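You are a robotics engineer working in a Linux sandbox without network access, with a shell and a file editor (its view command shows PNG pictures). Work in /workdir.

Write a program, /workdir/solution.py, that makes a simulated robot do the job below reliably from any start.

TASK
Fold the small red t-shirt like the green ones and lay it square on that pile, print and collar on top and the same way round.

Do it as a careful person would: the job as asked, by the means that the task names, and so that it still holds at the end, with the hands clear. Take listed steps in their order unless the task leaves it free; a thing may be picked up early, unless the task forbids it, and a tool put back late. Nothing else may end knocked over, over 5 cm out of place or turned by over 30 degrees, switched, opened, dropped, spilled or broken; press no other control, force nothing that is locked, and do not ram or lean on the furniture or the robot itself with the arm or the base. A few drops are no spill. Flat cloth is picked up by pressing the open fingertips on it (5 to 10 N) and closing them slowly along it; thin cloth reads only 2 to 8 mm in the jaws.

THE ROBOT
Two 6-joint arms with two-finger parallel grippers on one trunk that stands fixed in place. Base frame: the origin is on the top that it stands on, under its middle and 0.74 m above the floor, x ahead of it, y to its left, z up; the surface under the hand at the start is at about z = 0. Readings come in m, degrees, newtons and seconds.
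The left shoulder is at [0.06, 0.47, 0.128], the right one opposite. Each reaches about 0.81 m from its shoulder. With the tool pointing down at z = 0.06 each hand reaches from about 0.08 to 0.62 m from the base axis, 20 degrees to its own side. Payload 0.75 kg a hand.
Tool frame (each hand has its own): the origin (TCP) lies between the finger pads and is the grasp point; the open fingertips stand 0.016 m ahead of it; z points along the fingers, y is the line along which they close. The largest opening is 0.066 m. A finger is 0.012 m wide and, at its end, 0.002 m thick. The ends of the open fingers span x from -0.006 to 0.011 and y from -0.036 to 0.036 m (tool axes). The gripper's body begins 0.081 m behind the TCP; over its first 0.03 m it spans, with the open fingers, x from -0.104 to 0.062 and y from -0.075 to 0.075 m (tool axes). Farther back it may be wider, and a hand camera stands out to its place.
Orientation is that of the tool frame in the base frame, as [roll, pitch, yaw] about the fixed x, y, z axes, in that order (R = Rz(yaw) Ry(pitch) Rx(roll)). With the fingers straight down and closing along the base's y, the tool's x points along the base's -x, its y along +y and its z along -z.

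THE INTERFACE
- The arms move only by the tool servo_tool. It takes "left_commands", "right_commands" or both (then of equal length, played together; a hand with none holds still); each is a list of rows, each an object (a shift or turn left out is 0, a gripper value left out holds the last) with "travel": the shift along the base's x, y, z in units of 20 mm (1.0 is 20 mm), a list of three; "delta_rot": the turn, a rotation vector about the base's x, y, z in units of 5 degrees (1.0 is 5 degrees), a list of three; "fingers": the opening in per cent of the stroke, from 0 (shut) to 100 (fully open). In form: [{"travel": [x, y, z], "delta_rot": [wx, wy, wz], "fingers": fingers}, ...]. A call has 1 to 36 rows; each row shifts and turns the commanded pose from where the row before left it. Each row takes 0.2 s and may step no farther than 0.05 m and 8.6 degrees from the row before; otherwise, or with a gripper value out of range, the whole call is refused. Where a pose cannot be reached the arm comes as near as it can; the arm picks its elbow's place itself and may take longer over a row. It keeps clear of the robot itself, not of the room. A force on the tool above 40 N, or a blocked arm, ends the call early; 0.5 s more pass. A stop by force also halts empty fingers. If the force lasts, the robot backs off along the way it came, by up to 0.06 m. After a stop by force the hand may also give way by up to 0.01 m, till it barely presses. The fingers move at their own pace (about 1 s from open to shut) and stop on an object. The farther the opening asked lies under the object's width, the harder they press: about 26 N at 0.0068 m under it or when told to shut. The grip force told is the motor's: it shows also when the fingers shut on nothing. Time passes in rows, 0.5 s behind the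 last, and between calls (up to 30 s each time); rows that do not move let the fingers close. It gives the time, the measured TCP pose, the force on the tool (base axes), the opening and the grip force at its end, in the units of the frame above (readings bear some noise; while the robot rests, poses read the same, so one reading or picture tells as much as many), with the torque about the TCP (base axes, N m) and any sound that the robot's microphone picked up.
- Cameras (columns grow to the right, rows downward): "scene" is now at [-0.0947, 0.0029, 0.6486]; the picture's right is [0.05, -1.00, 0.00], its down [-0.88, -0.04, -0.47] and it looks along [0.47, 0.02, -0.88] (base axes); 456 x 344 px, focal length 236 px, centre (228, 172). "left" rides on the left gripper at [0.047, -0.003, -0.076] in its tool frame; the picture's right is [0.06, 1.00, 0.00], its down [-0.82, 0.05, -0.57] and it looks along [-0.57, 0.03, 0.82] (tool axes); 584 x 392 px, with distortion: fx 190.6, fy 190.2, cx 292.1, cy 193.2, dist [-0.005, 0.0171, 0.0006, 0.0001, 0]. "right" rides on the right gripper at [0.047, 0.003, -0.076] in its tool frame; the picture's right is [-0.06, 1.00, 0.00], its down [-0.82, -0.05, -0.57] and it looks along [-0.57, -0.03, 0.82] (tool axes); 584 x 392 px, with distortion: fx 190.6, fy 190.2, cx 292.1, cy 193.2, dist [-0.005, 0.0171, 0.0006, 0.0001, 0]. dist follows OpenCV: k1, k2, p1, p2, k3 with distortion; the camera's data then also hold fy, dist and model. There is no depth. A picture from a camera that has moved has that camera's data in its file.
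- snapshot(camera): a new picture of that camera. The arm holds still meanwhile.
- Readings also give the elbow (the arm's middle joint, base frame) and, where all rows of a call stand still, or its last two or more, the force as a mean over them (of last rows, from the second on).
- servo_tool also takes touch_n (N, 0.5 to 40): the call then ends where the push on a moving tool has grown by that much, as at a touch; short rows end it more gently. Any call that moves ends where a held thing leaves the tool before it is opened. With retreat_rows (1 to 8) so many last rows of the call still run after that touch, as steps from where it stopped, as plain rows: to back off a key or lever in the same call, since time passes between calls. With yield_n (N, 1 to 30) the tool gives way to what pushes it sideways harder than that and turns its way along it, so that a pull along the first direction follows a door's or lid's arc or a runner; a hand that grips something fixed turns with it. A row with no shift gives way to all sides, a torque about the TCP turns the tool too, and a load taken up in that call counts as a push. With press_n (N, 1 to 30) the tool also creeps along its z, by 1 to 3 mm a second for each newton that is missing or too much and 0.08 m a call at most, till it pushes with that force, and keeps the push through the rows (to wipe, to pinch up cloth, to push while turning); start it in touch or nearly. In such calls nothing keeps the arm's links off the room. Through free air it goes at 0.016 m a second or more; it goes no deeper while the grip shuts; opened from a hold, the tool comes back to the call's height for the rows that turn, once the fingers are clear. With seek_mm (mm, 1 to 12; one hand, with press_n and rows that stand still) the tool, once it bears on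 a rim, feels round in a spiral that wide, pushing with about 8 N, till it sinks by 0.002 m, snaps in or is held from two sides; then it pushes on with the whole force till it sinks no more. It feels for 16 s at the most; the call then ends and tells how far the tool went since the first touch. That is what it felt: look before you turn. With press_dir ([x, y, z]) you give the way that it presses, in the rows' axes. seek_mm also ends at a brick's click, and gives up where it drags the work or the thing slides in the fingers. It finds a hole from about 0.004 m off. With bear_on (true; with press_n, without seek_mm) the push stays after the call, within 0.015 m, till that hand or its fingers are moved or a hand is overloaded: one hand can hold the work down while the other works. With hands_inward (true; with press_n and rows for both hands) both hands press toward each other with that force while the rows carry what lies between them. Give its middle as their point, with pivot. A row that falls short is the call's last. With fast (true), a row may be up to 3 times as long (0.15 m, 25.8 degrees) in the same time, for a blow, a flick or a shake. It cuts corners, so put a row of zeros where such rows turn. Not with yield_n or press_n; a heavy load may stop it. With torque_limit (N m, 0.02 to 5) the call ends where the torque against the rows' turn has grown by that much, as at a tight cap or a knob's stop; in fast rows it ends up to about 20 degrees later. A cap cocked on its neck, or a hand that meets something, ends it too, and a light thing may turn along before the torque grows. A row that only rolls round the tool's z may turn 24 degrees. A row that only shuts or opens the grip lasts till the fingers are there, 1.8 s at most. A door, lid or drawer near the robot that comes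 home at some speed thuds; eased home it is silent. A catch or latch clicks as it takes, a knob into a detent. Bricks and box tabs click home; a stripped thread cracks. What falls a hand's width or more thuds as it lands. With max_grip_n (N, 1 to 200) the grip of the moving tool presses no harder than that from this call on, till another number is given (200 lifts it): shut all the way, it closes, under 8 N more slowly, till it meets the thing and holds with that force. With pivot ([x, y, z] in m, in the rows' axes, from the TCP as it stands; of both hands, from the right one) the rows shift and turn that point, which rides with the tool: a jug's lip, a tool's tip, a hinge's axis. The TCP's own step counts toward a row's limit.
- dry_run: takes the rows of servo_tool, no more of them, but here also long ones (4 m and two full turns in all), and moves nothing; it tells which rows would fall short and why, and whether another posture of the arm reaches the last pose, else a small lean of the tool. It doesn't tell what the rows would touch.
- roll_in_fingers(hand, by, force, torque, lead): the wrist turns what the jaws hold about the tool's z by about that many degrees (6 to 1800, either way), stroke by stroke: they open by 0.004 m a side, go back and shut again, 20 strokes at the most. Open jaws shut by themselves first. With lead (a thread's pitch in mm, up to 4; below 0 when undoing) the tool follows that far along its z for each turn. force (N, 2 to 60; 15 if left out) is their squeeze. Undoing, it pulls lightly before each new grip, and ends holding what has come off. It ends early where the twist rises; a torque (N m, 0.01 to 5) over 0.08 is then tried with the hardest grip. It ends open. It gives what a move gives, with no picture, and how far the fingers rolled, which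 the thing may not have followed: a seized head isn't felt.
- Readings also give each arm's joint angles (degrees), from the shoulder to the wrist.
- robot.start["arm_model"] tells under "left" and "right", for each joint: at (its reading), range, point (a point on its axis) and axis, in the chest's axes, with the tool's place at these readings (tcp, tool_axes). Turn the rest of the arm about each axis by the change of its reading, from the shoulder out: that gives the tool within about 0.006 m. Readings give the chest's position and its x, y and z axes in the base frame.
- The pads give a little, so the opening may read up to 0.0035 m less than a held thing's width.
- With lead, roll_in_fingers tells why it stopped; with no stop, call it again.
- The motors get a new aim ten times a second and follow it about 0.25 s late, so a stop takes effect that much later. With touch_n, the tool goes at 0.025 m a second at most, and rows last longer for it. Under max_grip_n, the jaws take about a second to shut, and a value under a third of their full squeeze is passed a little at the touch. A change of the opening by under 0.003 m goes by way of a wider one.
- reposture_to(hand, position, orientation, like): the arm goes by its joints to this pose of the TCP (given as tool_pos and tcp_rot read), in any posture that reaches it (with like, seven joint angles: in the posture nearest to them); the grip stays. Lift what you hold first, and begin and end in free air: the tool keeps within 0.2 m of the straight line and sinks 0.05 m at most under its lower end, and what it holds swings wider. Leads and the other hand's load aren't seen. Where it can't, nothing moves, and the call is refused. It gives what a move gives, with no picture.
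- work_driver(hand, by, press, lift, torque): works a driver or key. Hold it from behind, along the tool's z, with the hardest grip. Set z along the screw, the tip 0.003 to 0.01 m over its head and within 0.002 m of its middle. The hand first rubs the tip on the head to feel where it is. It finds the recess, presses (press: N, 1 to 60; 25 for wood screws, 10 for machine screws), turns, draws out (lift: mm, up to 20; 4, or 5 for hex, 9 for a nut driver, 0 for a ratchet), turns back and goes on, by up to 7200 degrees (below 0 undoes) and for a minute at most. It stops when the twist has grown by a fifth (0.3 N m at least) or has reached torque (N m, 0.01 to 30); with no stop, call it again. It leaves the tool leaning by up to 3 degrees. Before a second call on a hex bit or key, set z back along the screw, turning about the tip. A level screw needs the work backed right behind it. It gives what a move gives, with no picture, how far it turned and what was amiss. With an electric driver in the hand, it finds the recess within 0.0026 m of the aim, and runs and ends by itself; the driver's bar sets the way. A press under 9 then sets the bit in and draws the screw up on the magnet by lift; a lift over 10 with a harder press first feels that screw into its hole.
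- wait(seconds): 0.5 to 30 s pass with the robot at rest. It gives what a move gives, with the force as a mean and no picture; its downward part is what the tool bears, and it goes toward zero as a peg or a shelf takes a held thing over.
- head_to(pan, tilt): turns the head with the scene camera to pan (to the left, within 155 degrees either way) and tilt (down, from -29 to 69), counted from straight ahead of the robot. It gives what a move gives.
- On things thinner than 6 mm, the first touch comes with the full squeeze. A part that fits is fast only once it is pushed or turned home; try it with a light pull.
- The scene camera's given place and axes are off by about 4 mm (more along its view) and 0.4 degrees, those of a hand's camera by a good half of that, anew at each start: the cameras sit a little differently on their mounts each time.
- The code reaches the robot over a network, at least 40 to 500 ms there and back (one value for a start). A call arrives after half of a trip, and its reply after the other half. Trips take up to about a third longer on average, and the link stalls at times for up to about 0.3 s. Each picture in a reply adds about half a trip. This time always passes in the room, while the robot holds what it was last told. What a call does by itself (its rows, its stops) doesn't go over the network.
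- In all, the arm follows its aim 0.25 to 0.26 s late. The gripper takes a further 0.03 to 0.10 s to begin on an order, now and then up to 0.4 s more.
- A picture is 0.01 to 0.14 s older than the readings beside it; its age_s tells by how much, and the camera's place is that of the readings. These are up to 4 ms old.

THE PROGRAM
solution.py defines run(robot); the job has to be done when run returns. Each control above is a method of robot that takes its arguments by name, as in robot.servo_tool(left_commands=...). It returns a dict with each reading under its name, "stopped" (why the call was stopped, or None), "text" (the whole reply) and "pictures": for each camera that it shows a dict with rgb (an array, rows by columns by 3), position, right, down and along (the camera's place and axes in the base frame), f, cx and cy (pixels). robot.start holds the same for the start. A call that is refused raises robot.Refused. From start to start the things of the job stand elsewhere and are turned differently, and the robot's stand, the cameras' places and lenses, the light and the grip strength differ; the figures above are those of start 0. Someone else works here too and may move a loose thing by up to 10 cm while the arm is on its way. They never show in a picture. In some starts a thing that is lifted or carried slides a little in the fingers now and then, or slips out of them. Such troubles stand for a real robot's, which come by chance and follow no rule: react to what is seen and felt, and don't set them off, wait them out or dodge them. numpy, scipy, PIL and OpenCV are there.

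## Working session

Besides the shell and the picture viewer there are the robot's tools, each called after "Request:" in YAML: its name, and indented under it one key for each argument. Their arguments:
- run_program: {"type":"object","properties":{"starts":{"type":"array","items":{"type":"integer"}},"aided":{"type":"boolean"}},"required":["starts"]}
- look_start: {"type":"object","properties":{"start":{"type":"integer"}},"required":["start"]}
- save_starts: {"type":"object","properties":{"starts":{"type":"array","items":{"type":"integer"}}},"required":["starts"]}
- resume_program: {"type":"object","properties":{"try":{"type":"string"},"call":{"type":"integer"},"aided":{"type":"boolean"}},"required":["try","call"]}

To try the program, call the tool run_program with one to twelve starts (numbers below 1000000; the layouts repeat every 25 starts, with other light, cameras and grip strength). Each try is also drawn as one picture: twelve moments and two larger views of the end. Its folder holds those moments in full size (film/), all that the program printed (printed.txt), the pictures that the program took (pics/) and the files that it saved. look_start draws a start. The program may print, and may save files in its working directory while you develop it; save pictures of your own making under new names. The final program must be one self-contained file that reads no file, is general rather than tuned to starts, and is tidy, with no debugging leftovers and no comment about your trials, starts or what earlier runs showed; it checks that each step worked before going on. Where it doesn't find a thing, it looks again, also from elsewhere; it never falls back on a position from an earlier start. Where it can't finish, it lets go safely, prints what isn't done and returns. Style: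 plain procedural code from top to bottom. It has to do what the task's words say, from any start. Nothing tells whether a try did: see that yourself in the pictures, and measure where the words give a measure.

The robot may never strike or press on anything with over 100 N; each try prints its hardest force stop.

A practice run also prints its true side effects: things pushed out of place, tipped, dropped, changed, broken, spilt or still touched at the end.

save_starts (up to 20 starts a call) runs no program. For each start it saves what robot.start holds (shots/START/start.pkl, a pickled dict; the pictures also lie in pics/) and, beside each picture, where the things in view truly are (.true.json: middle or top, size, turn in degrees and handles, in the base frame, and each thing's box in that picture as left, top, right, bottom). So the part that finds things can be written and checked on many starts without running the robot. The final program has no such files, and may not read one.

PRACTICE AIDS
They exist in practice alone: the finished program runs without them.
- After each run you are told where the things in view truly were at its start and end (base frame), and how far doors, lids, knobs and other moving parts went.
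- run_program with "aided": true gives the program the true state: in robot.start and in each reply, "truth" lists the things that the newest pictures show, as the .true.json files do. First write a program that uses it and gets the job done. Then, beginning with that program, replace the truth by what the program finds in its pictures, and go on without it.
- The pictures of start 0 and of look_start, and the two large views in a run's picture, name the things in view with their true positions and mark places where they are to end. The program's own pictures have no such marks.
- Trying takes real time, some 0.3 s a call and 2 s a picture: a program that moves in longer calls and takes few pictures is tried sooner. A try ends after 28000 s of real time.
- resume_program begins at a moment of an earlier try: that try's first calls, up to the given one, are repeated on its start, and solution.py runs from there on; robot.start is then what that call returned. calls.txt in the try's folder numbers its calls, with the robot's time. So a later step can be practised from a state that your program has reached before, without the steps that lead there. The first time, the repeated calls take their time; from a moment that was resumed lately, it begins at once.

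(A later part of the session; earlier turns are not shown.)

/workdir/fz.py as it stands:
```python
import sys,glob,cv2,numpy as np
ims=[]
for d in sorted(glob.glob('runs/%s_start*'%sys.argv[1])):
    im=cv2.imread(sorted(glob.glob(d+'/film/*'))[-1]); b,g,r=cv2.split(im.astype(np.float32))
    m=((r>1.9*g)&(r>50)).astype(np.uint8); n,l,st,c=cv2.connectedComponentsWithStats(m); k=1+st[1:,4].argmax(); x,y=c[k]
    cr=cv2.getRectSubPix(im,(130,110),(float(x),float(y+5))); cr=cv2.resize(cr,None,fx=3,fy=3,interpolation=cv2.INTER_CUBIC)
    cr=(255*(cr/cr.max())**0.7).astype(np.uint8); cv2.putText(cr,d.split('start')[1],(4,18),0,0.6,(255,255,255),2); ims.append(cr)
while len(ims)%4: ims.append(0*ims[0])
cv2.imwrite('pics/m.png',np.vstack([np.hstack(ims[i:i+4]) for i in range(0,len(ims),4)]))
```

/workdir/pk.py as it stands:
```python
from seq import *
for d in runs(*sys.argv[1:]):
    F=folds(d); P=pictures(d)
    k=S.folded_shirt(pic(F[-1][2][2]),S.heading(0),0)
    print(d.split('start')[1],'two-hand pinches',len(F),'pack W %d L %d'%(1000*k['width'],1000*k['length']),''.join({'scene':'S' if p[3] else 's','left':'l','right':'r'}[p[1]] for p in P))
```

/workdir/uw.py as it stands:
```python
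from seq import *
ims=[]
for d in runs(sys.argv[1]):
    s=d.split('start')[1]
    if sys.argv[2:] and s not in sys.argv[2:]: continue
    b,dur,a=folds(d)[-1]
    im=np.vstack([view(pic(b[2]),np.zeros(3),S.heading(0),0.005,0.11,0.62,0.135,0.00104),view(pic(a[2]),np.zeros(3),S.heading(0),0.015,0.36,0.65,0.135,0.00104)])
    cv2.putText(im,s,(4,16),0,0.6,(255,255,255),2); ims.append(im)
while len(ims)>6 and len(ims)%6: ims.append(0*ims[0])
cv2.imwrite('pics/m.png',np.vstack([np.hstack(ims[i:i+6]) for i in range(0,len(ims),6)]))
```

Request:
run_program:
  starts: [1037,1039,1041,1043,1045,1047,1049,1051,1054,1057,1058,1060]
  aided: false

```text
start 1037: the program ran to its end; ended at 261 s after 143 calls; force stops 0; side effects: none; picture: runs/053_start1037/film.png
truly, at the start (base frame, m): small red t-shirt middle [0.378, 0.023, 0.002], its own corners (two of the hem, then the upper outer ends) [[0.166, -0.168, 0.002], [0.13, 0.163, 0.002], [0.464, 0.286, 0.002], [0.52, -0.216, 0.003]], the middle of its top edge [0.58, 0.045, 0.002], 100% lying open; folded green t-shirt middle [0.335, 0.409, 0.031], turned -117.0 degrees; folded green t-shirt middle [0.343, 0.413, 0.01], turned -120.0 degrees; blue work shorts middle [0.325, -0.528, 0.027], its own corners (two of the hem, then the upper outer ends) [[0.363, -0.485, 0.002], [0.236, -0.49, 0.001], [0.296, -0.487, 0.013], [0.325, -0.439, 0.001]], the middle of its top edge [0.184, -0.504, 0.034], 24% lying open
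truly, at the end (base frame, m): small red t-shirt middle [0.325, 0.411, 0.053], its own corners (two of the hem, then the upper outer ends) [[0.409, 0.411, 0.05], [0.374, 0.349, 0.05], [0.374, 0.43, 0.048], [0.334, 0.352, 0.055]], the middle of its top edge [0.436, 0.354, 0.043], 30% lying open; folded green t-shirt middle [0.335, 0.409, 0.031], turned -117.0 degrees; folded green t-shirt middle [0.343, 0.413, 0.01], turned -120.0 degrees; blue work shorts middle [0.325, -0.528, 0.027], its own corners (two of the hem, then the upper outer ends) [[0.363, -0.485, 0.002], [0.236, -0.49, 0.001], [0.296, -0.487, 0.013], [0.325, -0.439, 0.001]], the middle of its top edge [0.184, -0.504, 0.034], 24% lying open; brown sample box right back ear middle [0.351, 0.679, 0.002], turned to 0.0 degrees (shut 90.0, open 0.0); brown sample box right lid wing middle [0.448, 0.69, 0.002], turned to 0.0 degrees (shut 90.0, open 0.0); brown sample box right side middle [0.253, 0.679, 0.002], turned to 0.0 degrees (shut 90.0, open 0.0)
truly, parts that move: brown sample box right back ear turns from 90 (shut) to 0 (open) degrees: 0 at the start, 0 to 0 on the way, 0 at the end; brown sample box right lid wing turns from 90 (shut) to 0 (open) degrees: 0 at the start, 0 to 0 on the way, 0 at the end; brown sample box right side turns from 90 (shut) to 0 (open) degrees: 0 at the start, 0 to 0 on the way, 0 at the end; brown sample box right front ear turns from 90 (shut) to 0 (open) degrees: -0 at the start, -0 to -0 on the way, -0 at the end; brown sample box back wall turns from 90 (shut) to 0 (open) degrees: -0 at the start, -0 to -0 on the way, -0 at the end; brown sample box lid turns from 90 (shut) to 0 (open) degrees: 0 at the start, 0 to 0 on the way, 0 at the end; brown sample box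 lid flap turns from 90 (shut) to 0 (open) degrees: 0 at the start, 0 to 0 on the way, 0 at the end; brown sample box front wall turns from 90 (shut) to 0 (open) degrees: -0 at the start, -0 to -0 on the way, -0 at the end
The shirt lies folded on the pile.

start 1039: the program ran to its end; ended at 222 s after 131 calls; force stops 0; side effects: none; picture: runs/053_start1039/film.png
truly, at the start (base frame, m): small red t-shirt middle [0.451, 0.052, 0.002], its own corners (two of the hem, then the upper outer ends) [[0.229, -0.128, 0.002], [0.211, 0.205, 0.002], [0.551, 0.31, 0.003], [0.58, -0.194, 0.003]], the middle of its top edge [0.654, 0.063, 0.002], 100% lying open; blue work shorts middle [0.325, -0.428, 0.027], its own corners (two of the hem, then the upper outer ends) [[0.363, -0.385, 0.002], [0.236, -0.39, 0.001], [0.296, -0.387, 0.013], [0.325, -0.339, 0.001]], the middle of its top edge [0.184, -0.404, 0.034], 24% lying open; folded green t-shirt middle [0.328, 0.51, 0.031], turned -94.0 degrees; folded green t-shirt middle [0.338, 0.51, 0.01], turned -96.0 degrees
truly, at the end (base frame, m): small red t-shirt middle [0.316, 0.514, 0.053], its own corners (two of the hem, then the upper outer ends) [[0.413, 0.521, 0.051], [0.408, 0.474, 0.047], [0.335, 0.561, 0.055], [0.351, 0.47, 0.048]], the middle of its top edge [0.426, 0.515, 0.051], 28% lying open; blue work shorts middle [0.325, -0.428, 0.027], its own corners (two of the hem, then the upper outer ends) [[0.363, -0.385, 0.002], [0.236, -0.39, 0.001], [0.296, -0.387, 0.013], [0.325, -0.339, 0.001]], the middle of its top edge [0.184, -0.404, 0.034], 24% lying open; folded green t-shirt middle [0.328, 0.51, 0.031], turned -94.0 degrees; folded green t-shirt middle [0.338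, 0.51, 0.01], turned -96.0 degrees
truly, parts that move: brown sample box right lid wing turns from 90 (shut) to 0 (open) degrees: 0 at the start, 0 to 0 on the way, 0 at the end; brown sample box right back ear turns from 90 (shut) to 0 (open) degrees: 0 at the start, 0 to 0 on the way, 0 at the end; brown sample box right side turns from 90 (shut) to 0 (open) degrees: 0 at the start, 0 to 0 on the way, 0 at the end; brown sample box right front ear turns from 90 (shut) to 0 (open) degrees: -0 at the start, -0 to -0 on the way, -0 at the end; brown sample box back wall turns from 90 (shut) to 0 (open) degrees: -0 at the start, -0 to -0 on the way, -0 at the end; brown sample box lid turns from 90 (shut) to 0 (open) degrees: 0 at the start, 0 to 0 on the way, 0 at the end; brown sample box front wall turns from 90 (shut) to 0 (open) degrees: -0 at the start, -0 to -0 on the way, -0 at the end; brown sample box inner wall turns from 90 (shut) to 0 (open) degrees: -0 at the start, -0 to -0 on the way, -0 at the end
The shirt lies folded on the pile.

start 1041: the program ran to its end; ended at 178 s after 127 calls; force stops 0; side effects: none; picture: runs/053_start1041/film.png
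truly, at the start (base frame, m): small red t-shirt middle [0.393, 0.026, 0.002], its own corners (two of the hem, then the upper outer ends) [[0.234, -0.211, 0.002], [0.118, 0.101, 0.002], [0.412, 0.303, 0.003], [0.588, -0.17, 0.003]], the middle of its top edge [0.583, 0.097, 0.002], 100% lying open; folded green t-shirt middle [0.402, 0.471, 0.031], turned -100.0 degrees; folded green t-shirt middle [0.411, 0.468, 0.01], turned -103.0 degrees; blue work shorts middle [0.325, -0.478, 0.027], its own corners (two of the hem, then the upper outer ends) [[0.363, -0.435, 0.002], [0.236, -0.44, 0.001], [0.296, -0.437, 0.013], [0.325, -0.389, 0.001]], the middle of its top edge [0.184, -0.454, 0.034], 24% lying open
truly, at the end (base frame, m): small red t-shirt middle [0.382, 0.468, 0.053], its own corners (two of the hem, then the upper outer ends) [[0.474, 0.469, 0.049], [0.455, 0.419, 0.05], [0.431, 0.504, 0.055], [0.395, 0.401, 0.051]], the middle of its top edge [0.49, 0.439, 0.043], 27% lying open; folded green t-shirt middle [0.402, 0.471, 0.031], turned -100.0 degrees; blue work shorts middle [0.325, -0.478, 0.027], its own corners (two of the hem, then the upper outer ends) [[0.363, -0.435, 0.002], [0.236, -0.44, 0.001], [0.296, -0.437, 0.013], [0.325, -0.389, 0.001]], the middle of its top edge [0.184, -0.454, 0.034], 24% lying open; folded green t-shirt middle [0.411, 0.468, 0.01], turned -103.0 degrees; brown sample box right back ear middle [0.351, 0.729, 0.002], turned to 0.0 degrees (shut 90.0, open 0.0)
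truly, parts that move: brown sample box right back ear turns from 90 (shut) to 0 (open) degrees: 0 at the start, 0 to 0 on the way, 0 at the end; brown sample box right lid wing turns from 90 (shut) to 0 (open) degrees: 0 at the start, 0 to 0 on the way, 0 at the end; brown sample box right side turns from 90 (shut) to 0 (open) degrees: 0 at the start, 0 to 0 on the way, 0 at the end; brown sample box right front ear turns from 90 (shut) to 0 (open) degrees: -0 at the start, -0 to -0 on the way, -0 at the end; brown sample box lid turns from 90 (shut) to 0 (open) degrees: 0 at the start, 0 to 0 on the way, 0 at the end; brown sample box back wall turns from 90 (shut) to 0 (open) degrees: -0 at the start, -0 to -0 on the way, -0 at the end; brown sample box lid flap turns from 90 (shut) to 0 (open) degrees: 0 at the start, 0 to 0 on the way, 0 at the end; brown sample box front wall turns from 90 (shut) to 0 (open) degrees: -0 at the start, -0 to -0 on the way, -0 at the end
The shirt lies folded on the pile.

start 1043: the program ran to its end; ended at 166 s after 125 calls; force stops 0; side effects: none; picture: runs/053_start1043/film.png
truly, at the start (base frame, m): small red t-shirt middle [0.44, -0.051, 0.002], its own corners (two of the hem, then the upper outer ends) [[0.253, -0.267, 0.002], [0.176, 0.058, 0.002], [0.494, 0.221, 0.003], [0.609, -0.271, 0.003]], the middle of its top edge [0.637, -0.005, 0.002], 100% lying open; folded green t-shirt middle [0.348, 0.438, 0.031], turned -93.0 degrees; folded green t-shirt middle [0.358, 0.438, 0.01], turned -96.0 degrees; blue work shorts middle [0.325, -0.528, 0.027], its own corners (two of the hem, then the upper outer ends) [[0.363, -0.485, 0.002], [0.236, -0.49, 0.001], [0.296, -0.487, 0.013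], [0.325, -0.439, 0.001]], the middle of its top edge [0.184, -0.504, 0.034], 24% lying open
truly, at the end (base frame, m): small red t-shirt middle [0.343, 0.444, 0.054], its own corners (two of the hem, then the upper outer ends) [[0.432, 0.457, 0.05], [0.44, 0.414, 0.051], [0.371, 0.467, 0.054], [0.312, 0.42, 0.046]], the middle of its top edge [0.452, 0.448, 0.049], 27% lying open; folded green t-shirt middle [0.348, 0.438, 0.031], turned -93.0 degrees; folded green t-shirt middle [0.358, 0.438, 0.01], turned -96.0 degrees; blue work shorts middle [0.325, -0.528, 0.027], its own corners (two of the hem, then the upper outer ends) [[0.363, -0.485, 0.002], [0.236, -0.49, 0.001], [0.296, -0.487, 0.013], [0.325, -0.439, 0.001]], the middle of its top edge [0.184, -0.504, 0.034], 24% lying open; brown sample box right back ear middle [0.351, 0.679, 0.002], turned to 0.0 degrees (shut 90.0, open 0.0); brown sample box right lid wing middle [0.448, 0.69, 0.002], turned to 0.0 degrees (shut 90.0, open 0.0); brown sample box right side middle [0.253, 0.679, 0.002], turned to 0.0 degrees (shut 90.0, open 0.0)
truly, parts that move: brown sample box right back ear turns from 90 (shut) to 0 (open) degrees: 0 at the start, 0 to 0 on the way, 0 at the end; brown sample box right lid wing turns from 90 (shut) to 0 (open) degrees: 0 at the start, 0 to 0 on the way, 0 at the end; brown sample box right side turns from 90 (shut) to 0 (open) degrees: 0 at the start, 0 to 0 on the way, 0 at the end; brown sample box right front ear turns from 90 (shut) to 0 (open) degrees: -0 at the start, -0 to -0 on the way, -0 at the end; brown sample box lid turns from 90 (shut) to 0 (open) degrees: 0 at the start, 0 to 0 on the way, 0 at the end; brown sample box back wall turns from 90 (shut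) to 0 (open) degrees: -0 at the start, -0 to -0 on the way, -0 at the end; brown sample box lid flap turns from 90 (shut) to 0 (open) degrees: 0 at the start, 0 to 0 on the way, 0 at the end; brown sample box front wall turns from 90 (shut) to 0 (open) degrees: -0 at the start, -0 to -0 on the way, -0 at the end
The shirt lies folded on the pile.

start 1045: the program ran to its end; ended at 250 s after 135 calls; force stops 0; side effects: none; picture: runs/053_start1045/film.png
truly, at the start (base frame, m): small red t-shirt middle [0.448, 0.004, 0.002], its own corners (two of the hem, then the upper outer ends) [[0.247, -0.198, 0.002], [0.192, 0.13, 0.002], [0.52, 0.272, 0.003], [0.598, -0.225, 0.004]], the middle of its top edge [0.648, 0.037, 0.002], 100% lying open; folded green t-shirt middle [0.318, 0.443, 0.031], turned -81.0 degrees; folded green t-shirt middle [0.329, 0.454, 0.01], turned -83.0 degrees
truly, at the end (base frame, m): small red t-shirt middle [0.306, 0.436, 0.055], its own corners (two of the hem, then the upper outer ends) [[0.393, 0.475, 0.051], [0.393, 0.442, 0.054], [0.351, 0.5, 0.064], [0.271, 0.403, 0.053]], the middle of its top edge [0.417, 0.453, 0.043], 25% lying open; folded green t-shirt middle [0.318, 0.443, 0.031], turned -80.0 degrees; folded green t-shirt middle [0.329, 0.454, 0.01], turned -83.0 degrees; blue work shorts middle [0.325, -0.528, 0.027], its own corners (two of the hem, then the upper outer ends) [[0.363, -0.485, 0.002], [0.236, -0.49, 0.001], [0.296, -0.487, 0.013], [0.325, -0.439, 0.001]], the middle of its top edge [0.184, -0.504, 0.034], 24% lying open; brown sample box right back ear middle [0.351, 0.679, 0.002], turned to 0.0 degrees (shut 90.0, open 0.0); brown sample box right lid wing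 middle [0.448, 0.69, 0.002], turned to 0.0 degrees (shut 90.0, open 0.0); brown sample box right side middle [0.253, 0.679, 0.002], turned to 0.0 degrees (shut 90.0, open 0.0)
truly, parts that move: brown sample box right back ear turns from 90 (shut) to 0 (open) degrees: 0 at the start, 0 to 0 on the way, 0 at the end; brown sample box right lid wing turns from 90 (shut) to 0 (open) degrees: 0 at the start, 0 to 0 on the way, 0 at the end; brown sample box right side turns from 90 (shut) to 0 (open) degrees: 0 at the start, 0 to 0 on the way, 0 at the end; brown sample box right front ear turns from 90 (shut) to 0 (open) degrees: -0 at the start, -0 to -0 on the way, -0 at the end; brown sample box lid turns from 90 (shut) to 0 (open) degrees: 0 at the start, 0 to 0 on the way, 0 at the end; brown sample box lid flap turns from 90 (shut) to 0 (open) degrees: 0 at the start, 0 to 0 on the way, 0 at the end; brown sample box back wall turns from 90 (shut) to 0 (open) degrees: -0 at the start, -0 to -0 on the way, -0 at the end; brown sample box front wall turns from 90 (shut) to 0 (open) degrees: -0 at the start, -0 to -0 on the way, -0 at the end
The shirt lies folded on the pile.

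start 1047: the program ran to its end; ended at 212 s after 130 calls; force stops 0; side effects: none; picture: runs/053_start1047/film.png
truly, at the start (base frame, m): small red t-shirt middle [0.416, 0.184, 0.002], its own corners (two of the hem, then the upper outer ends) [[0.205, -0.008, 0.002], [0.167, 0.323, 0.002], [0.502, 0.447, 0.003], [0.558, -0.054, 0.003]], the middle of its top edge [0.618, 0.206, 0.002], 100% lying open; blue work shorts middle [0.325, -0.328, 0.027], its own corners (two of the hem, then the upper outer ends) [[0.363, -0.285, 0.002], [0.236, -0.29, 0.001], [0.295, -0.288, 0.013], [0.325, -0.239, 0.001]], the middle of its top edge [0.184, -0.304, 0.034], 24% lying open; folded green t-shirt middle [0.297, 0.624, 0.031], turned -70.0 degrees; folded green t-shirt middle [0.306, 0.633, 0.01], turned -73.0 degrees
truly, at the end (base frame, m): small red t-shirt middle [0.286, 0.623, 0.053], its own corners (two of the hem, then the upper outer ends) [[0.364, 0.677, 0.054], [0.376, 0.629, 0.055], [0.305, 0.674, 0.054], [0.257, 0.577, 0.049]], the middle of its top edge [0.392, 0.665, 0.043], 28% lying open; blue work shorts middle [0.325, -0.328, 0.027], its own corners (two of the hem, then the upper outer ends) [[0.363, -0.285, 0.002], [0.236, -0.29, 0.001], [0.295, -0.288, 0.013], [0.325, -0.239, 0.001]], the middle of its top edge [0.184, -0.304, 0.034], 24% lying open; folded green t-shirt middle [0.297, 0.624, 0.031], turned -70.0 degrees; folded green t-shirt middle [0.306, 0.633, 0.01], turned -73.0 degrees
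truly, parts that move: brown sample box right lid wing turns from 90 (shut) to 0 (open) degrees: 0 at the start, 0 to 0 on the way, 0 at the end; brown sample box right back ear turns from 90 (shut) to 0 (open) degrees: 0 at the start, 0 to 0 on the way, 0 at the end; brown sample box right side turns from 90 (shut) to 0 (open) degrees: 0 at the start, 0 to 0 on the way, 0 at the end; brown sample box right front ear turns from 90 (shut) to 0 (open) degrees: -0 at the start, -0 to -0 on the way, -0 at the end; brown sample box lid turns from 90 (shut) to 0 (open) degrees: 0 at the start, 0 to 0 on the way, 0 at the end; brown sample box back wall turns from 90 (shut) to 0 (open) degrees: -0 at the start, -0 to -0 on the way, -0 at the end; brown sample box front wall turns from 90 (shut) to 0 (open) degrees: -0 at the start, -0 to -0 on the way, -0 at the end; brown sample box lid flap turns from 90 (shut) to 0 (open) degrees: 0 at the start, 0 to 0 on the way, 0 at the end
The shirt lies folded on the pile.

start 1049: the program ran to its end; ended at 187 s after 130 calls; force stops 0; side effects: none; picture: runs/053_start1049/film.png
truly, at the start (base frame, m): small red t-shirt middle [0.388, 0.091, 0.002], its own corners (two of the hem, then the upper outer ends) [[0.139, -0.048, 0.002], [0.177, 0.283, 0.002], [0.531, 0.329, 0.003], [0.471, -0.171, 0.002]], the middle of its top edge [0.59, 0.068, 0.002], 100% lying open; folded green t-shirt middle [0.344, 0.505, 0.031], turned -107.0 degrees; folded green t-shirt middle [0.354, 0.506, 0.01], turned -110.0 degrees
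truly, at the end (base frame, m): small red t-shirt middle [0.323, 0.505, 0.054], its own corners (two of the hem, then the upper outer ends) [[0.407, 0.494, 0.051], [0.395, 0.445, 0.056], [0.364, 0.524, 0.055], [0.287, 0.476, 0.05]], the middle of its top edge [0.438, 0.481, 0.043], 28% lying open; blue work shorts middle [0.325, -0.428, 0.027], its own corners (two of the hem, then the upper outer ends) [[0.363, -0.385, 0.002], [0.236, -0.39, 0.001], [0.295, -0.388, 0.013], [0.325, -0.339, 0.001]], the middle of its top edge [0.184, -0.404, 0.034], 24% lying open; folded green t-shirt middle [0.344, 0.505, 0.031], turned -107.0 degrees; folded green t-shirt middle [0.354, 0.506, 0.01], turned -110.0 degrees
truly, parts that move: brown sample box right back ear turns from 90 (shut) to 0 (open) degrees: 0 at the start, 0 to 0 on the way, 0 at the end; brown sample box right lid wing turns from 90 (shut) to 0 (open) degrees: 0 at the start, 0 to 0 on the way, 0 at the end; brown sample box right side turns from 90 (shut) to 0 (open) degrees: 0 at the start, 0 to 0 on the way, 0 at the end; brown sample box right front ear turns from 90 (shut) to 0 (open) degrees: -0 at the start, -0 to -0 on the way, -0 at the end; brown sample box back wall turns from 90 (shut) to 0 (open) degrees: -0 at the start, -0 to -0 on the way, -0 at the end; brown sample box lid turns from 90 (shut) to 0 (open) degrees: 0 at the start, 0 to 0 on the way, 0 at the end; brown sample box front wall turns from 90 (shut) to 0 (open) degrees: -0 at the start, -0 to -0 on the way, -0 at the end; brown sample box lid flap turns from 90 (shut) to 0 (open) degrees: 0 at the start, 0 to 0 on the way, 0 at the end
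The shirt lies folded on the pile.

start 1051: the program ran to its end; ended at 184 s after 133 calls; force stops 0; side effects: none; picture: runs/053_start1051/film.png
truly, at the start (base frame, m): small red t-shirt middle [0.382, -0.046, 0.002], its own corners (two of the hem, then the upper outer ends) [[0.13, -0.18, 0.002], [0.175, 0.15, 0.002], [0.53, 0.189, 0.003], [0.462, -0.311, 0.003]], the middle of its top edge [0.583, -0.073, 0.002], 100% lying open; folded green t-shirt middle [0.315, 0.426, 0.031], turned -99.0 degrees; folded green t-shirt middle [0.324, 0.423, 0.01], turned -102.0 degrees; blue work shorts middle [0.325, -0.528, 0.027], its own corners (two of the hem, then the upper outer ends) [[0.363, -0.485, 0.002], [0.236, -0.49, 0.001], [0.295, -0.488, 0.013], [0.325, -0.439, 0.001]], the middle of its top edge [0.184, -0.504, 0.034], 24% lying open
truly, at the end (base frame, m): small red t-shirt middle [0.299, 0.427, 0.054], its own corners (two of the hem, then the upper outer ends) [[0.398, 0.452, 0.056], [0.375, 0.391, 0.057], [0.309, 0.432, 0.047], [0.307, 0.384, 0.054]], the middle of its top edge [0.413, 0.411, 0.043], 28% lying open; folded green t-shirt middle [0.314, 0.426, 0.031], turned -99.0 degrees; folded green t-shirt middle [0.324, 0.423, 0.01], turned -102.0 degrees; blue work shorts middle [0.325, -0.528, 0.027], its own corners (two of the hem, then the upper outer ends) [[0.363, -0.485, 0.002], [0.236, -0.49, 0.001], [0.295, -0.488, 0.013], [0.325, -0.439, 0.001]], the middle of its top edge [0.184, -0.504, 0.034], 24% lying open; brown sample box right back ear middle [0.352, 0.679, 0.002], turned to 0.0 degrees (shut 90.0, open 0.0); brown sample box right lid wing middle [0.449, 0.689, 0.002], turned to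 0.0 degrees (shut 90.0, open 0.0); brown sample box right side middle [0.253, 0.679, 0.002], turned to 0.0 degrees (shut 90.0, open 0.0)
truly, parts that move: brown sample box right back ear turns from 90 (shut) to 0 (open) degrees: 0 at the start, 0 to 0 on the way, 0 at the end; brown sample box right lid wing turns from 90 (shut) to 0 (open) degrees: 0 at the start, 0 to 0 on the way, 0 at the end; brown sample box right side turns from 90 (shut) to 0 (open) degrees: 0 at the start, 0 to 0 on the way, 0 at the end; brown sample box right front ear turns from 90 (shut) to 0 (open) degrees: -0 at the start, -0 to -0 on the way, -0 at the end; brown sample box back wall turns from 90 (shut) to 0 (open) degrees: -0 at the start, -0 to -0 on the way, -0 at the end; brown sample box lid turns from 90 (shut) to 0 (open) degrees: 0 at the start, 0 to 0 on the way, 0 at the end; brown sample box front wall turns from 90 (shut) to 0 (open) degrees: -0 at the start, -0 to -0 on the way, -0 at the end; brown sample box wall top turns from 90 (shut) to 0 (open) degrees: -0 at the start, -0 to -0 on the way, -0 at the end
The shirt lies folded on the pile.

start 1054: the program ran to its end; ended at 215 s after 139 calls; force stops 0; side effects: none; picture: runs/053_start1054/film.png
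truly, at the start (base frame, m): small red t-shirt middle [0.422, 0.155, 0.002], its own corners (two of the hem, then the upper outer ends) [[0.214, -0.041, 0.002], [0.171, 0.29, 0.002], [0.503, 0.42, 0.003], [0.568, -0.08, 0.003]], the middle of its top edge [0.623, 0.181, 0.002], 100% lying open; blue work shorts middle [0.325, -0.328, 0.027], its own corners (two of the hem, then the upper outer ends) [[0.363, -0.285, 0.002], [0.236, -0.29, 0.001], [0.295, -0.288, 0.013], [0.325, -0.239, 0.001]], the middle of its top edge [0.184, -0.304, 0.034], 24% lying open; folded green t-shirt middle [0.261, 0.639, 0.031], turned -102.0 degrees; folded green t-shirt middle [0.27, 0.637, 0.01], turned -104.0 degrees
truly, at the end (base frame, m): small red t-shirt middle [0.24, 0.634, 0.053], its own corners (two of the hem, then the upper outer ends) [[0.326, 0.63, 0.053], [0.302, 0.579, 0.051], [0.291, 0.685, 0.058], [0.24, 0.556, 0.051]], the middle of its top edge [0.353, 0.614, 0.043], 27% lying open; blue work shorts middle [0.325, -0.328, 0.027], its own corners (two of the hem, then the upper outer ends) [[0.363, -0.285, 0.002], [0.236, -0.29, 0.001], [0.295, -0.288, 0.013], [0.325, -0.239, 0.001]], the middle of its top edge [0.184, -0.304, 0.034], 24% lying open; folded green t-shirt middle [0.259, 0.642, 0.031], turned -101.0 degrees; folded green t-shirt middle [0.27, 0.638, 0.01], turned -104.0 degrees
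truly, parts that move: brown sample box right back ear turns from 90 (shut) to 0 (open) degrees: 0 at the start, 0 to 0 on the way, 0 at the end; brown sample box right side turns from 90 (shut) to 0 (open) degrees: 0 at the start, 0 to 0 on the way, 0 at the end; brown sample box right lid wing turns from 90 (shut) to 0 (open) degrees: 0 at the start, 0 to 0 on the way, 0 at the end; brown sample box right front ear turns from 90 (shut) to 0 (open) degrees: -0 at the start, -0 to -0 on the way, -0 at the end; brown sample box back wall turns from 90 (shut) to 0 (open) degrees: -0 at the start, -0 to -0 on the way, -0 at the end; brown sample box lid turns from 90 (shut) to 0 (open) degrees: 0 at the start, 0 to 0 on the way, 0 at the end; brown sample box inner wall turns from 90 (shut) to 0 (open) degrees: -0 at the start, -0 to -0 on the way, -0 at the end; brown sample box lid flap turns from 90 (shut) to 0 (open) degrees: 0 at the start, 0 to 0 on the way, 0 at the end
The shirt lies folded on the pile.

start 1057: the program ran to its end; ended at 192 s after 137 calls; force stops 0; side effects: none; picture: runs/053_start1057/film.png
truly, at the start (base frame, m): small red t-shirt middle [0.439, 0.158, 0.002], its own corners (two of the hem, then the upper outer ends) [[0.227, -0.033, 0.002], [0.191, 0.298, 0.002], [0.526, 0.421, 0.003], [0.58, -0.081, 0.003]], the middle of its top edge [0.641, 0.18, 0.002], 100% lying open; blue work shorts middle [0.325, -0.328, 0.027], its own corners (two of the hem, then the upper outer ends) [[0.363, -0.285, 0.002], [0.236, -0.29, 0.001], [0.295, -0.288, 0.013], [0.325, -0.239, 0.001]], the middle of its top edge [0.184, -0.304, 0.034], 24% lying open; folded green t-shirt middle [0.294, 0.633, 0.031], turned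 -87.0 degrees; folded green t-shirt middle [0.306, 0.639, 0.01], turned -89.0 degrees
truly, at the end (base frame, m): small red t-shirt middle [0.285, 0.63, 0.054], its own corners (two of the hem, then the upper outer ends) [[0.368, 0.654, 0.051], [0.365, 0.602, 0.052], [0.318, 0.67, 0.055], [0.287, 0.595, 0.049]], the middle of its top edge [0.402, 0.63, 0.043], 27% lying open; blue work shorts middle [0.325, -0.328, 0.027], its own corners (two of the hem, then the upper outer ends) [[0.363, -0.285, 0.002], [0.236, -0.29, 0.001], [0.295, -0.288, 0.013], [0.325, -0.239, 0.001]], the middle of its top edge [0.184, -0.304, 0.034], 24% lying open; folded green t-shirt middle [0.294, 0.634, 0.031], turned -87.0 degrees; folded green t-shirt middle [0.306, 0.639, 0.01], turned -89.0 degrees
truly, parts that move: brown sample box right back ear turns from 90 (shut) to 0 (open) degrees: 0 at the start, 0 to 0 on the way, 0 at the end; brown sample box right lid wing turns from 90 (shut) to 0 (open) degrees: 0 at the start, 0 to 0 on the way, 0 at the end; brown sample box right side turns from 90 (shut) to 0 (open) degrees: 0 at the start, 0 to 0 on the way, 0 at the end; brown sample box back wall turns from 90 (shut) to 0 (open) degrees: -0 at the start, -0 to -0 on the way, -0 at the end; brown sample box lid turns from 90 (shut) to 0 (open) degrees: 0 at the start, 0 to 0 on the way, 0 at the end; brown sample box lid flap turns from 90 (shut) to 0 (open) degrees: 0 at the start, 0 to 0 on the way, 0 at the end
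The shirt lies folded on the pile.

start 1058: the program ran to its end; ended at 206 s after 128 calls; force stops 0; side effects: none; picture: runs/053_start1058/film.png
truly, at the start (base frame, m): small red t-shirt middle [0.417, 0.003, 0.002], its own corners (two of the hem, then the upper outer ends) [[0.239, -0.221, 0.002], [0.149, 0.1, 0.002], [0.459, 0.277, 0.003], [0.596, -0.209, 0.003]], the middle of its top edge [0.612, 0.058, 0.002], 100% lying open; folded green t-shirt middle [0.298, 0.4, 0.031], turned -120.0 degrees; folded green t-shirt middle [0.307, 0.403, 0.01], turned -122.0 degrees
truly, at the end (base frame, m): small red t-shirt middle [0.292, 0.403, 0.054], its own corners (two of the hem, then the upper outer ends) [[0.383, 0.404, 0.057], [0.361, 0.341, 0.053], [0.286, 0.41, 0.046], [0.291, 0.339, 0.055]], the middle of its top edge [0.39, 0.345, 0.043], 28% lying open; folded green t-shirt middle [0.298, 0.401, 0.031], turned -119.0 degrees; blue work shorts middle [0.325, -0.528, 0.027], its own corners (two of the hem, then the upper outer ends) [[0.363, -0.485, 0.002], [0.236, -0.49, 0.001], [0.295, -0.488, 0.013], [0.325, -0.439, 0.001]], the middle of its top edge [0.184, -0.504, 0.034], 24% lying open; folded green t-shirt middle [0.307, 0.403, 0.01], turned -122.0 degrees; brown sample box right back ear middle [0.352, 0.679, 0.002], turned to 0.0 degrees (shut 90.0, open 0.0); brown sample box right lid wing middle [0.449, 0.689, 0.002], turned to 0.0 degrees (shut 90.0, open 0.0); brown sample box right side middle [0.253, 0.679, 0.002], turned to 0.0 degrees (shut 90.0, open 0.0)
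truly, parts that move: brown sample box right back ear turns from 90 (shut) to 0 (open) degrees: 0 at the start, 0 to 0 on the way, 0 at the end; brown sample box right lid wing turns from 90 (shut) to 0 (open) degrees: 0 at the start, 0 to 0 on the way, 0 at the end; brown sample box right side turns from 90 (shut) to 0 (open) degrees: 0 at the start, 0 to 0 on the way, 0 at the end; brown sample box right front ear turns from 90 (shut) to 0 (open) degrees: -0 at the start, -0 to -0 on the way, -0 at the end; brown sample box back wall turns from 90 (shut) to 0 (open) degrees: -0 at the start, -0 to -0 on the way, -0 at the end; brown sample box lid turns from 90 (shut) to 0 (open) degrees: 0 at the start, 0 to 0 on the way, 0 at the end; brown sample box front wall turns from 90 (shut) to 0 (open) degrees: -0 at the start, -0 to -0 on the way, -0 at the end; brown sample box inner wall turns from 90 (shut) to 0 (open) degrees: -0 at the start, -0 to -0 on the way, -0 at the end
The shirt lies folded on the pile.

start 1060: the program ran to its end; ended at 187 s after 131 calls; force stops 0; side effects: none; picture: runs/053_start1060/film.png
truly, at the start (base frame, m): small red t-shirt middle [0.341, -0.033, 0.002], its own corners (two of the hem, then the upper outer ends) [[0.148, -0.243, 0.002], [0.08, 0.083, 0.002], [0.402, 0.238, 0.003], [0.505, -0.256, 0.003]], the middle of its top edge [0.539, 0.009, 0.002], 100% lying open; folded green t-shirt middle [0.371, 0.443, 0.031], turned -82.0 degrees; folded green t-shirt middle [0.382, 0.453, 0.01], turned -85.0 degrees
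truly, at the end (base frame, m): small red t-shirt middle [0.355, 0.443, 0.053], its own corners (two of the hem, then the upper outer ends) [[0.424, 0.475, 0.05], [0.437, 0.401, 0.051], [0.374, 0.503, 0.051], [0.388, 0.433, 0.059]], the middle of its top edge [0.477, 0.459, 0.043], 29% lying open; folded green t-shirt middle [0.371, 0.443, 0.031], turned -82.0 degrees; folded green t-shirt middle [0.382, 0.453, 0.01], turned -85.0 degrees; blue work shorts middle [0.325, -0.528, 0.027], its own corners (two of the hem, then the upper outer ends) [[0.363, -0.485, 0.002], [0.236, -0.49, 0.001], [0.296, -0.487, 0.013], [0.325, -0.439, 0.001]], the middle of its top edge [0.184, -0.504, 0.034], 24% lying open; brown sample box right back ear middle [0.351, 0.679, 0.002], turned to 0.0 degrees (shut 90.0, open 0.0); brown sample box right lid wing middle [0.448, 0.69, 0.002], turned to 0.0 degrees (shut 90.0, open 0.0); brown sample box right side middle [0.253, 0.679, 0.002], turned to 0.0 degrees (shut 90.0, open 0.0)
truly, parts that move: brown sample box right back ear turns from 90 (shut) to 0 (open) degrees: 0 at the start, 0 to 0 on the way, 0 at the end; brown sample box right lid wing turns from 90 (shut) to 0 (open) degrees: 0 at the start, 0 to 0 on the way, 0 at the end; brown sample box right side turns from 90 (shut) to 0 (open) degrees: 0 at the start, 0 to 0 on the way, 0 at the end; brown sample box lid flap turns from 90 (shut) to 0 (open) degrees: 0 at the start, 0 to 0 on the way, 0 at the end; brown sample box lid turns from 90 (shut) to 0 (open) degrees: 0 at the start, 0 to 0 on the way, 0 at the end; brown sample box right front ear turns from 90 (shut) to 0 (open) degrees: -0 at the start, -0 to -0 on the way, -0 at the end; brown sample box back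 wall turns from 90 (shut) to 0 (open) degrees: -0 at the start, -0 to -0 on the way, -0 at the end; brown sample box front wall turns from 90 (shut) to 0 (open) degrees: -0 at the start, -0 to -0 on the way, -0 at the end
The shirt lies folded on the pile.
```

```bash
cd /workdir && cmp solution.py dev/final_053.py && echo same && python3 uv.py 4 053 && cp pics/m.png pics/m_uv053.png && python3 pk.py 053; python3 -W ignore hp.py 053 12
```

```text
same
053_start1037 along 0 across -3 ang -2.4 | L 230/211 W 206/179 The shirt lies folded on the pile.
053_start1039 along 0 across 0 ang -0.9 | L 209/209 W 203/178 The shirt lies folded on the pile.
053_start1041 along -7 across -5 ang -5.4 | L 223/217 W 191/183 The shirt lies folded on the pile.
053_start1043 along 5 across 11 ang 4.9 | L 205/205 W 197/174 The shirt lies folded on the pile.
053_start1045 along -1 across -2 ang -1.5 | L 213/211 W 171/176 The shirt lies folded on the pile.
053_start1047 along 1 across 1 ang 2.6 | L 208/207 W 188/174 The shirt lies folded on the pile.
053_start1049 along -6 across -7 ang -2.2 | L 224/216 W 196/180 The shirt lies folded on the pile.
053_start1051 along -4 across -3 ang -2.0 | L 219/214 W 196/177 The shirt lies folded on the pile.
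053_start1054 along -6 across -13 ang -2.5 | L 237/214 W 203/184 The shirt lies folded on the pile.
053_start1057 along 1 across -2 ang 1.3 | L 215/211 W 199/177 The shirt lies folded on the pile.
053_start1058 along 3 across 1 ang 0.4 | L 222/212 W 179/179 The shirt lies folded on the pile.
053_start1060 along -1 across 0 ang 0.4 | L 223/211 W 205/179 The shirt lies folded on the pile.
1037 two-hand pinches 3 pack W 191 L 226 SSsSsrlsssSsSsrlsssSSsSslrsSSSSSsSSSsSSSslsssssssS
1039 two-hand pinches 3 pack W 189 L 211 SSsSslrsssSsSslrsssSSsSslrsSSSSSsSSSslsssssssS
1041 two-hand pinches 3 pack W 187 L 225 SSsSslrsssSsSslrsssSSsSslrsSSSSSsSSSslsssssssS
1043 two-hand pinches 3 pack W 187 L 209 SSsSslrsssSsSslrsssSSsSslrsSSSSSsSSSslsssssssS
1045 two-hand pinches 3 pack W 180 L 208 SSsSslrsssSsSslrsssSSsSslrsSSSSSsSSSslsssssssS
1047 two-hand pinches 3 pack W 186 L 208 SSsSslrsssSsSslrsssSSsSslrsSSSSSsSSSslsssssssS
1049 two-hand pinches 3 pack W 187 L 211 SSsSslrsssSsSslrsssSSsSslrsSSSSSsSSSslsssssssS
1051 two-hand pinches 3 pack W 187 L 216 SSsSsrlsssSsSsrlsssSSsSslrsSSSSSsSSSslsssssssS
1054 two-hand pinches 3 pack W 178 L 228 SSsSslrsssSsSslrsssSSsSslrsSSSSSsSSSslsssssssS
1057 two-hand pinches 3 pack W 190 L 230 SSsSslrsssSsSslrsssSSsSslrsSSSSSsSSSslsssssssS
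1058 two-hand pinches 3 pack W 188 L 214 SSsSsrlsssSsSsrlsssSSsSslrsSSSSSsSSSslsssssssS
1060 two-hand pinches 3 pack W 187 L 221 SSsSsrlsssSsSsrlsssSSsSslrsSSSSSsSSSslsssssssS
held, w, beyond, fingers, w, released, w, grip mid, shoulder mid, angle
[[1037    0    0    0    0    0   -8  177    3    1    5]
 [1039    0    0    0    0    0    1  166    0    0    0]
 [1041    0    0    0    0    0  -13  176   -1   -1   -2]
 [1043    0    0    0    0    0  -11  182    1    2    0]
 [1045    0    0    0    0    0  -10  164   -1   -1    1]
 [1047    0    0    0    0    0   -8  168    2    2    1]
 [1049    0    0    0    0    0   -5  176    5    4    2]
 [1051    0    0    0    0    0   -4  176    1   -1    0]
 [1054    0    0    0    0    0    1  142   -1    0   -4]
 [1057    0    0    0    0    0   -5  184    3    3    0]
 [1058    0    0    0    0    0  -17  175   -1    0    2]
 [1060    0    0    0    0    0   -3  165    2    1    5]]
11 [  0.    0.    0.    0.    0.   -7.5 173.7   1.2   0.7   1.3] [0.  0.  0.  0.  0.  4.8 6.5 1.7 1.5 2.1]
[  nan   nan   nan   nan   nan  1.   -0.22  0.5   0.29  0.09]
```

View /workdir/pics/m_uv053.png

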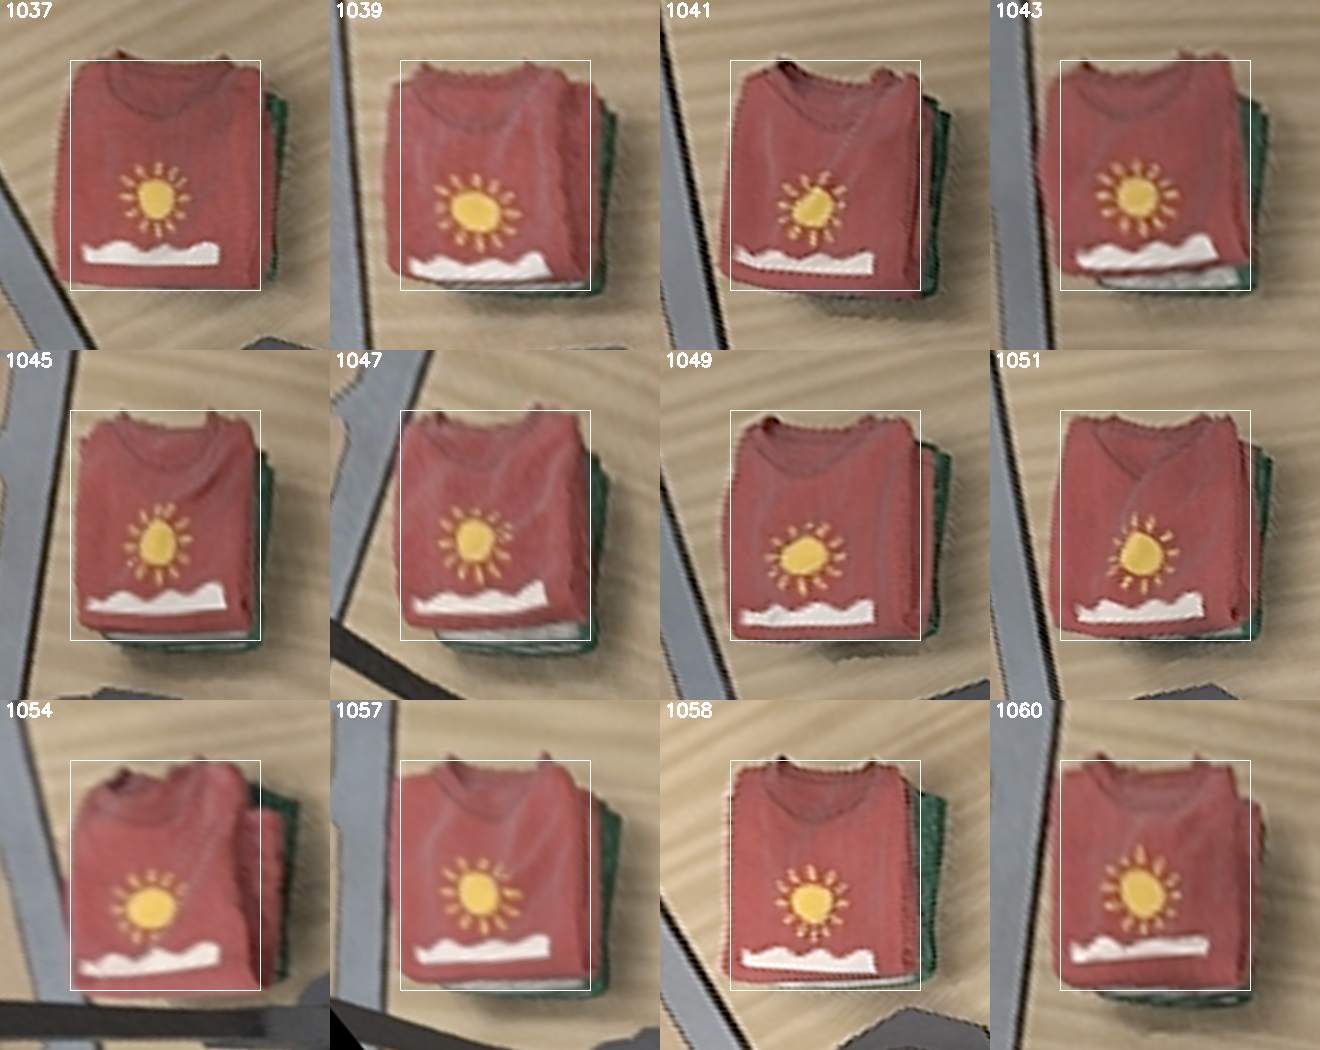

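```bash
cd /workdir && python3 fz.py 053 && cp pics/m.png pics/m_fz053.png && python3 uw.py 053 && cp pics/m.png pics/m_uw053.png
```

```text
(no output)
```

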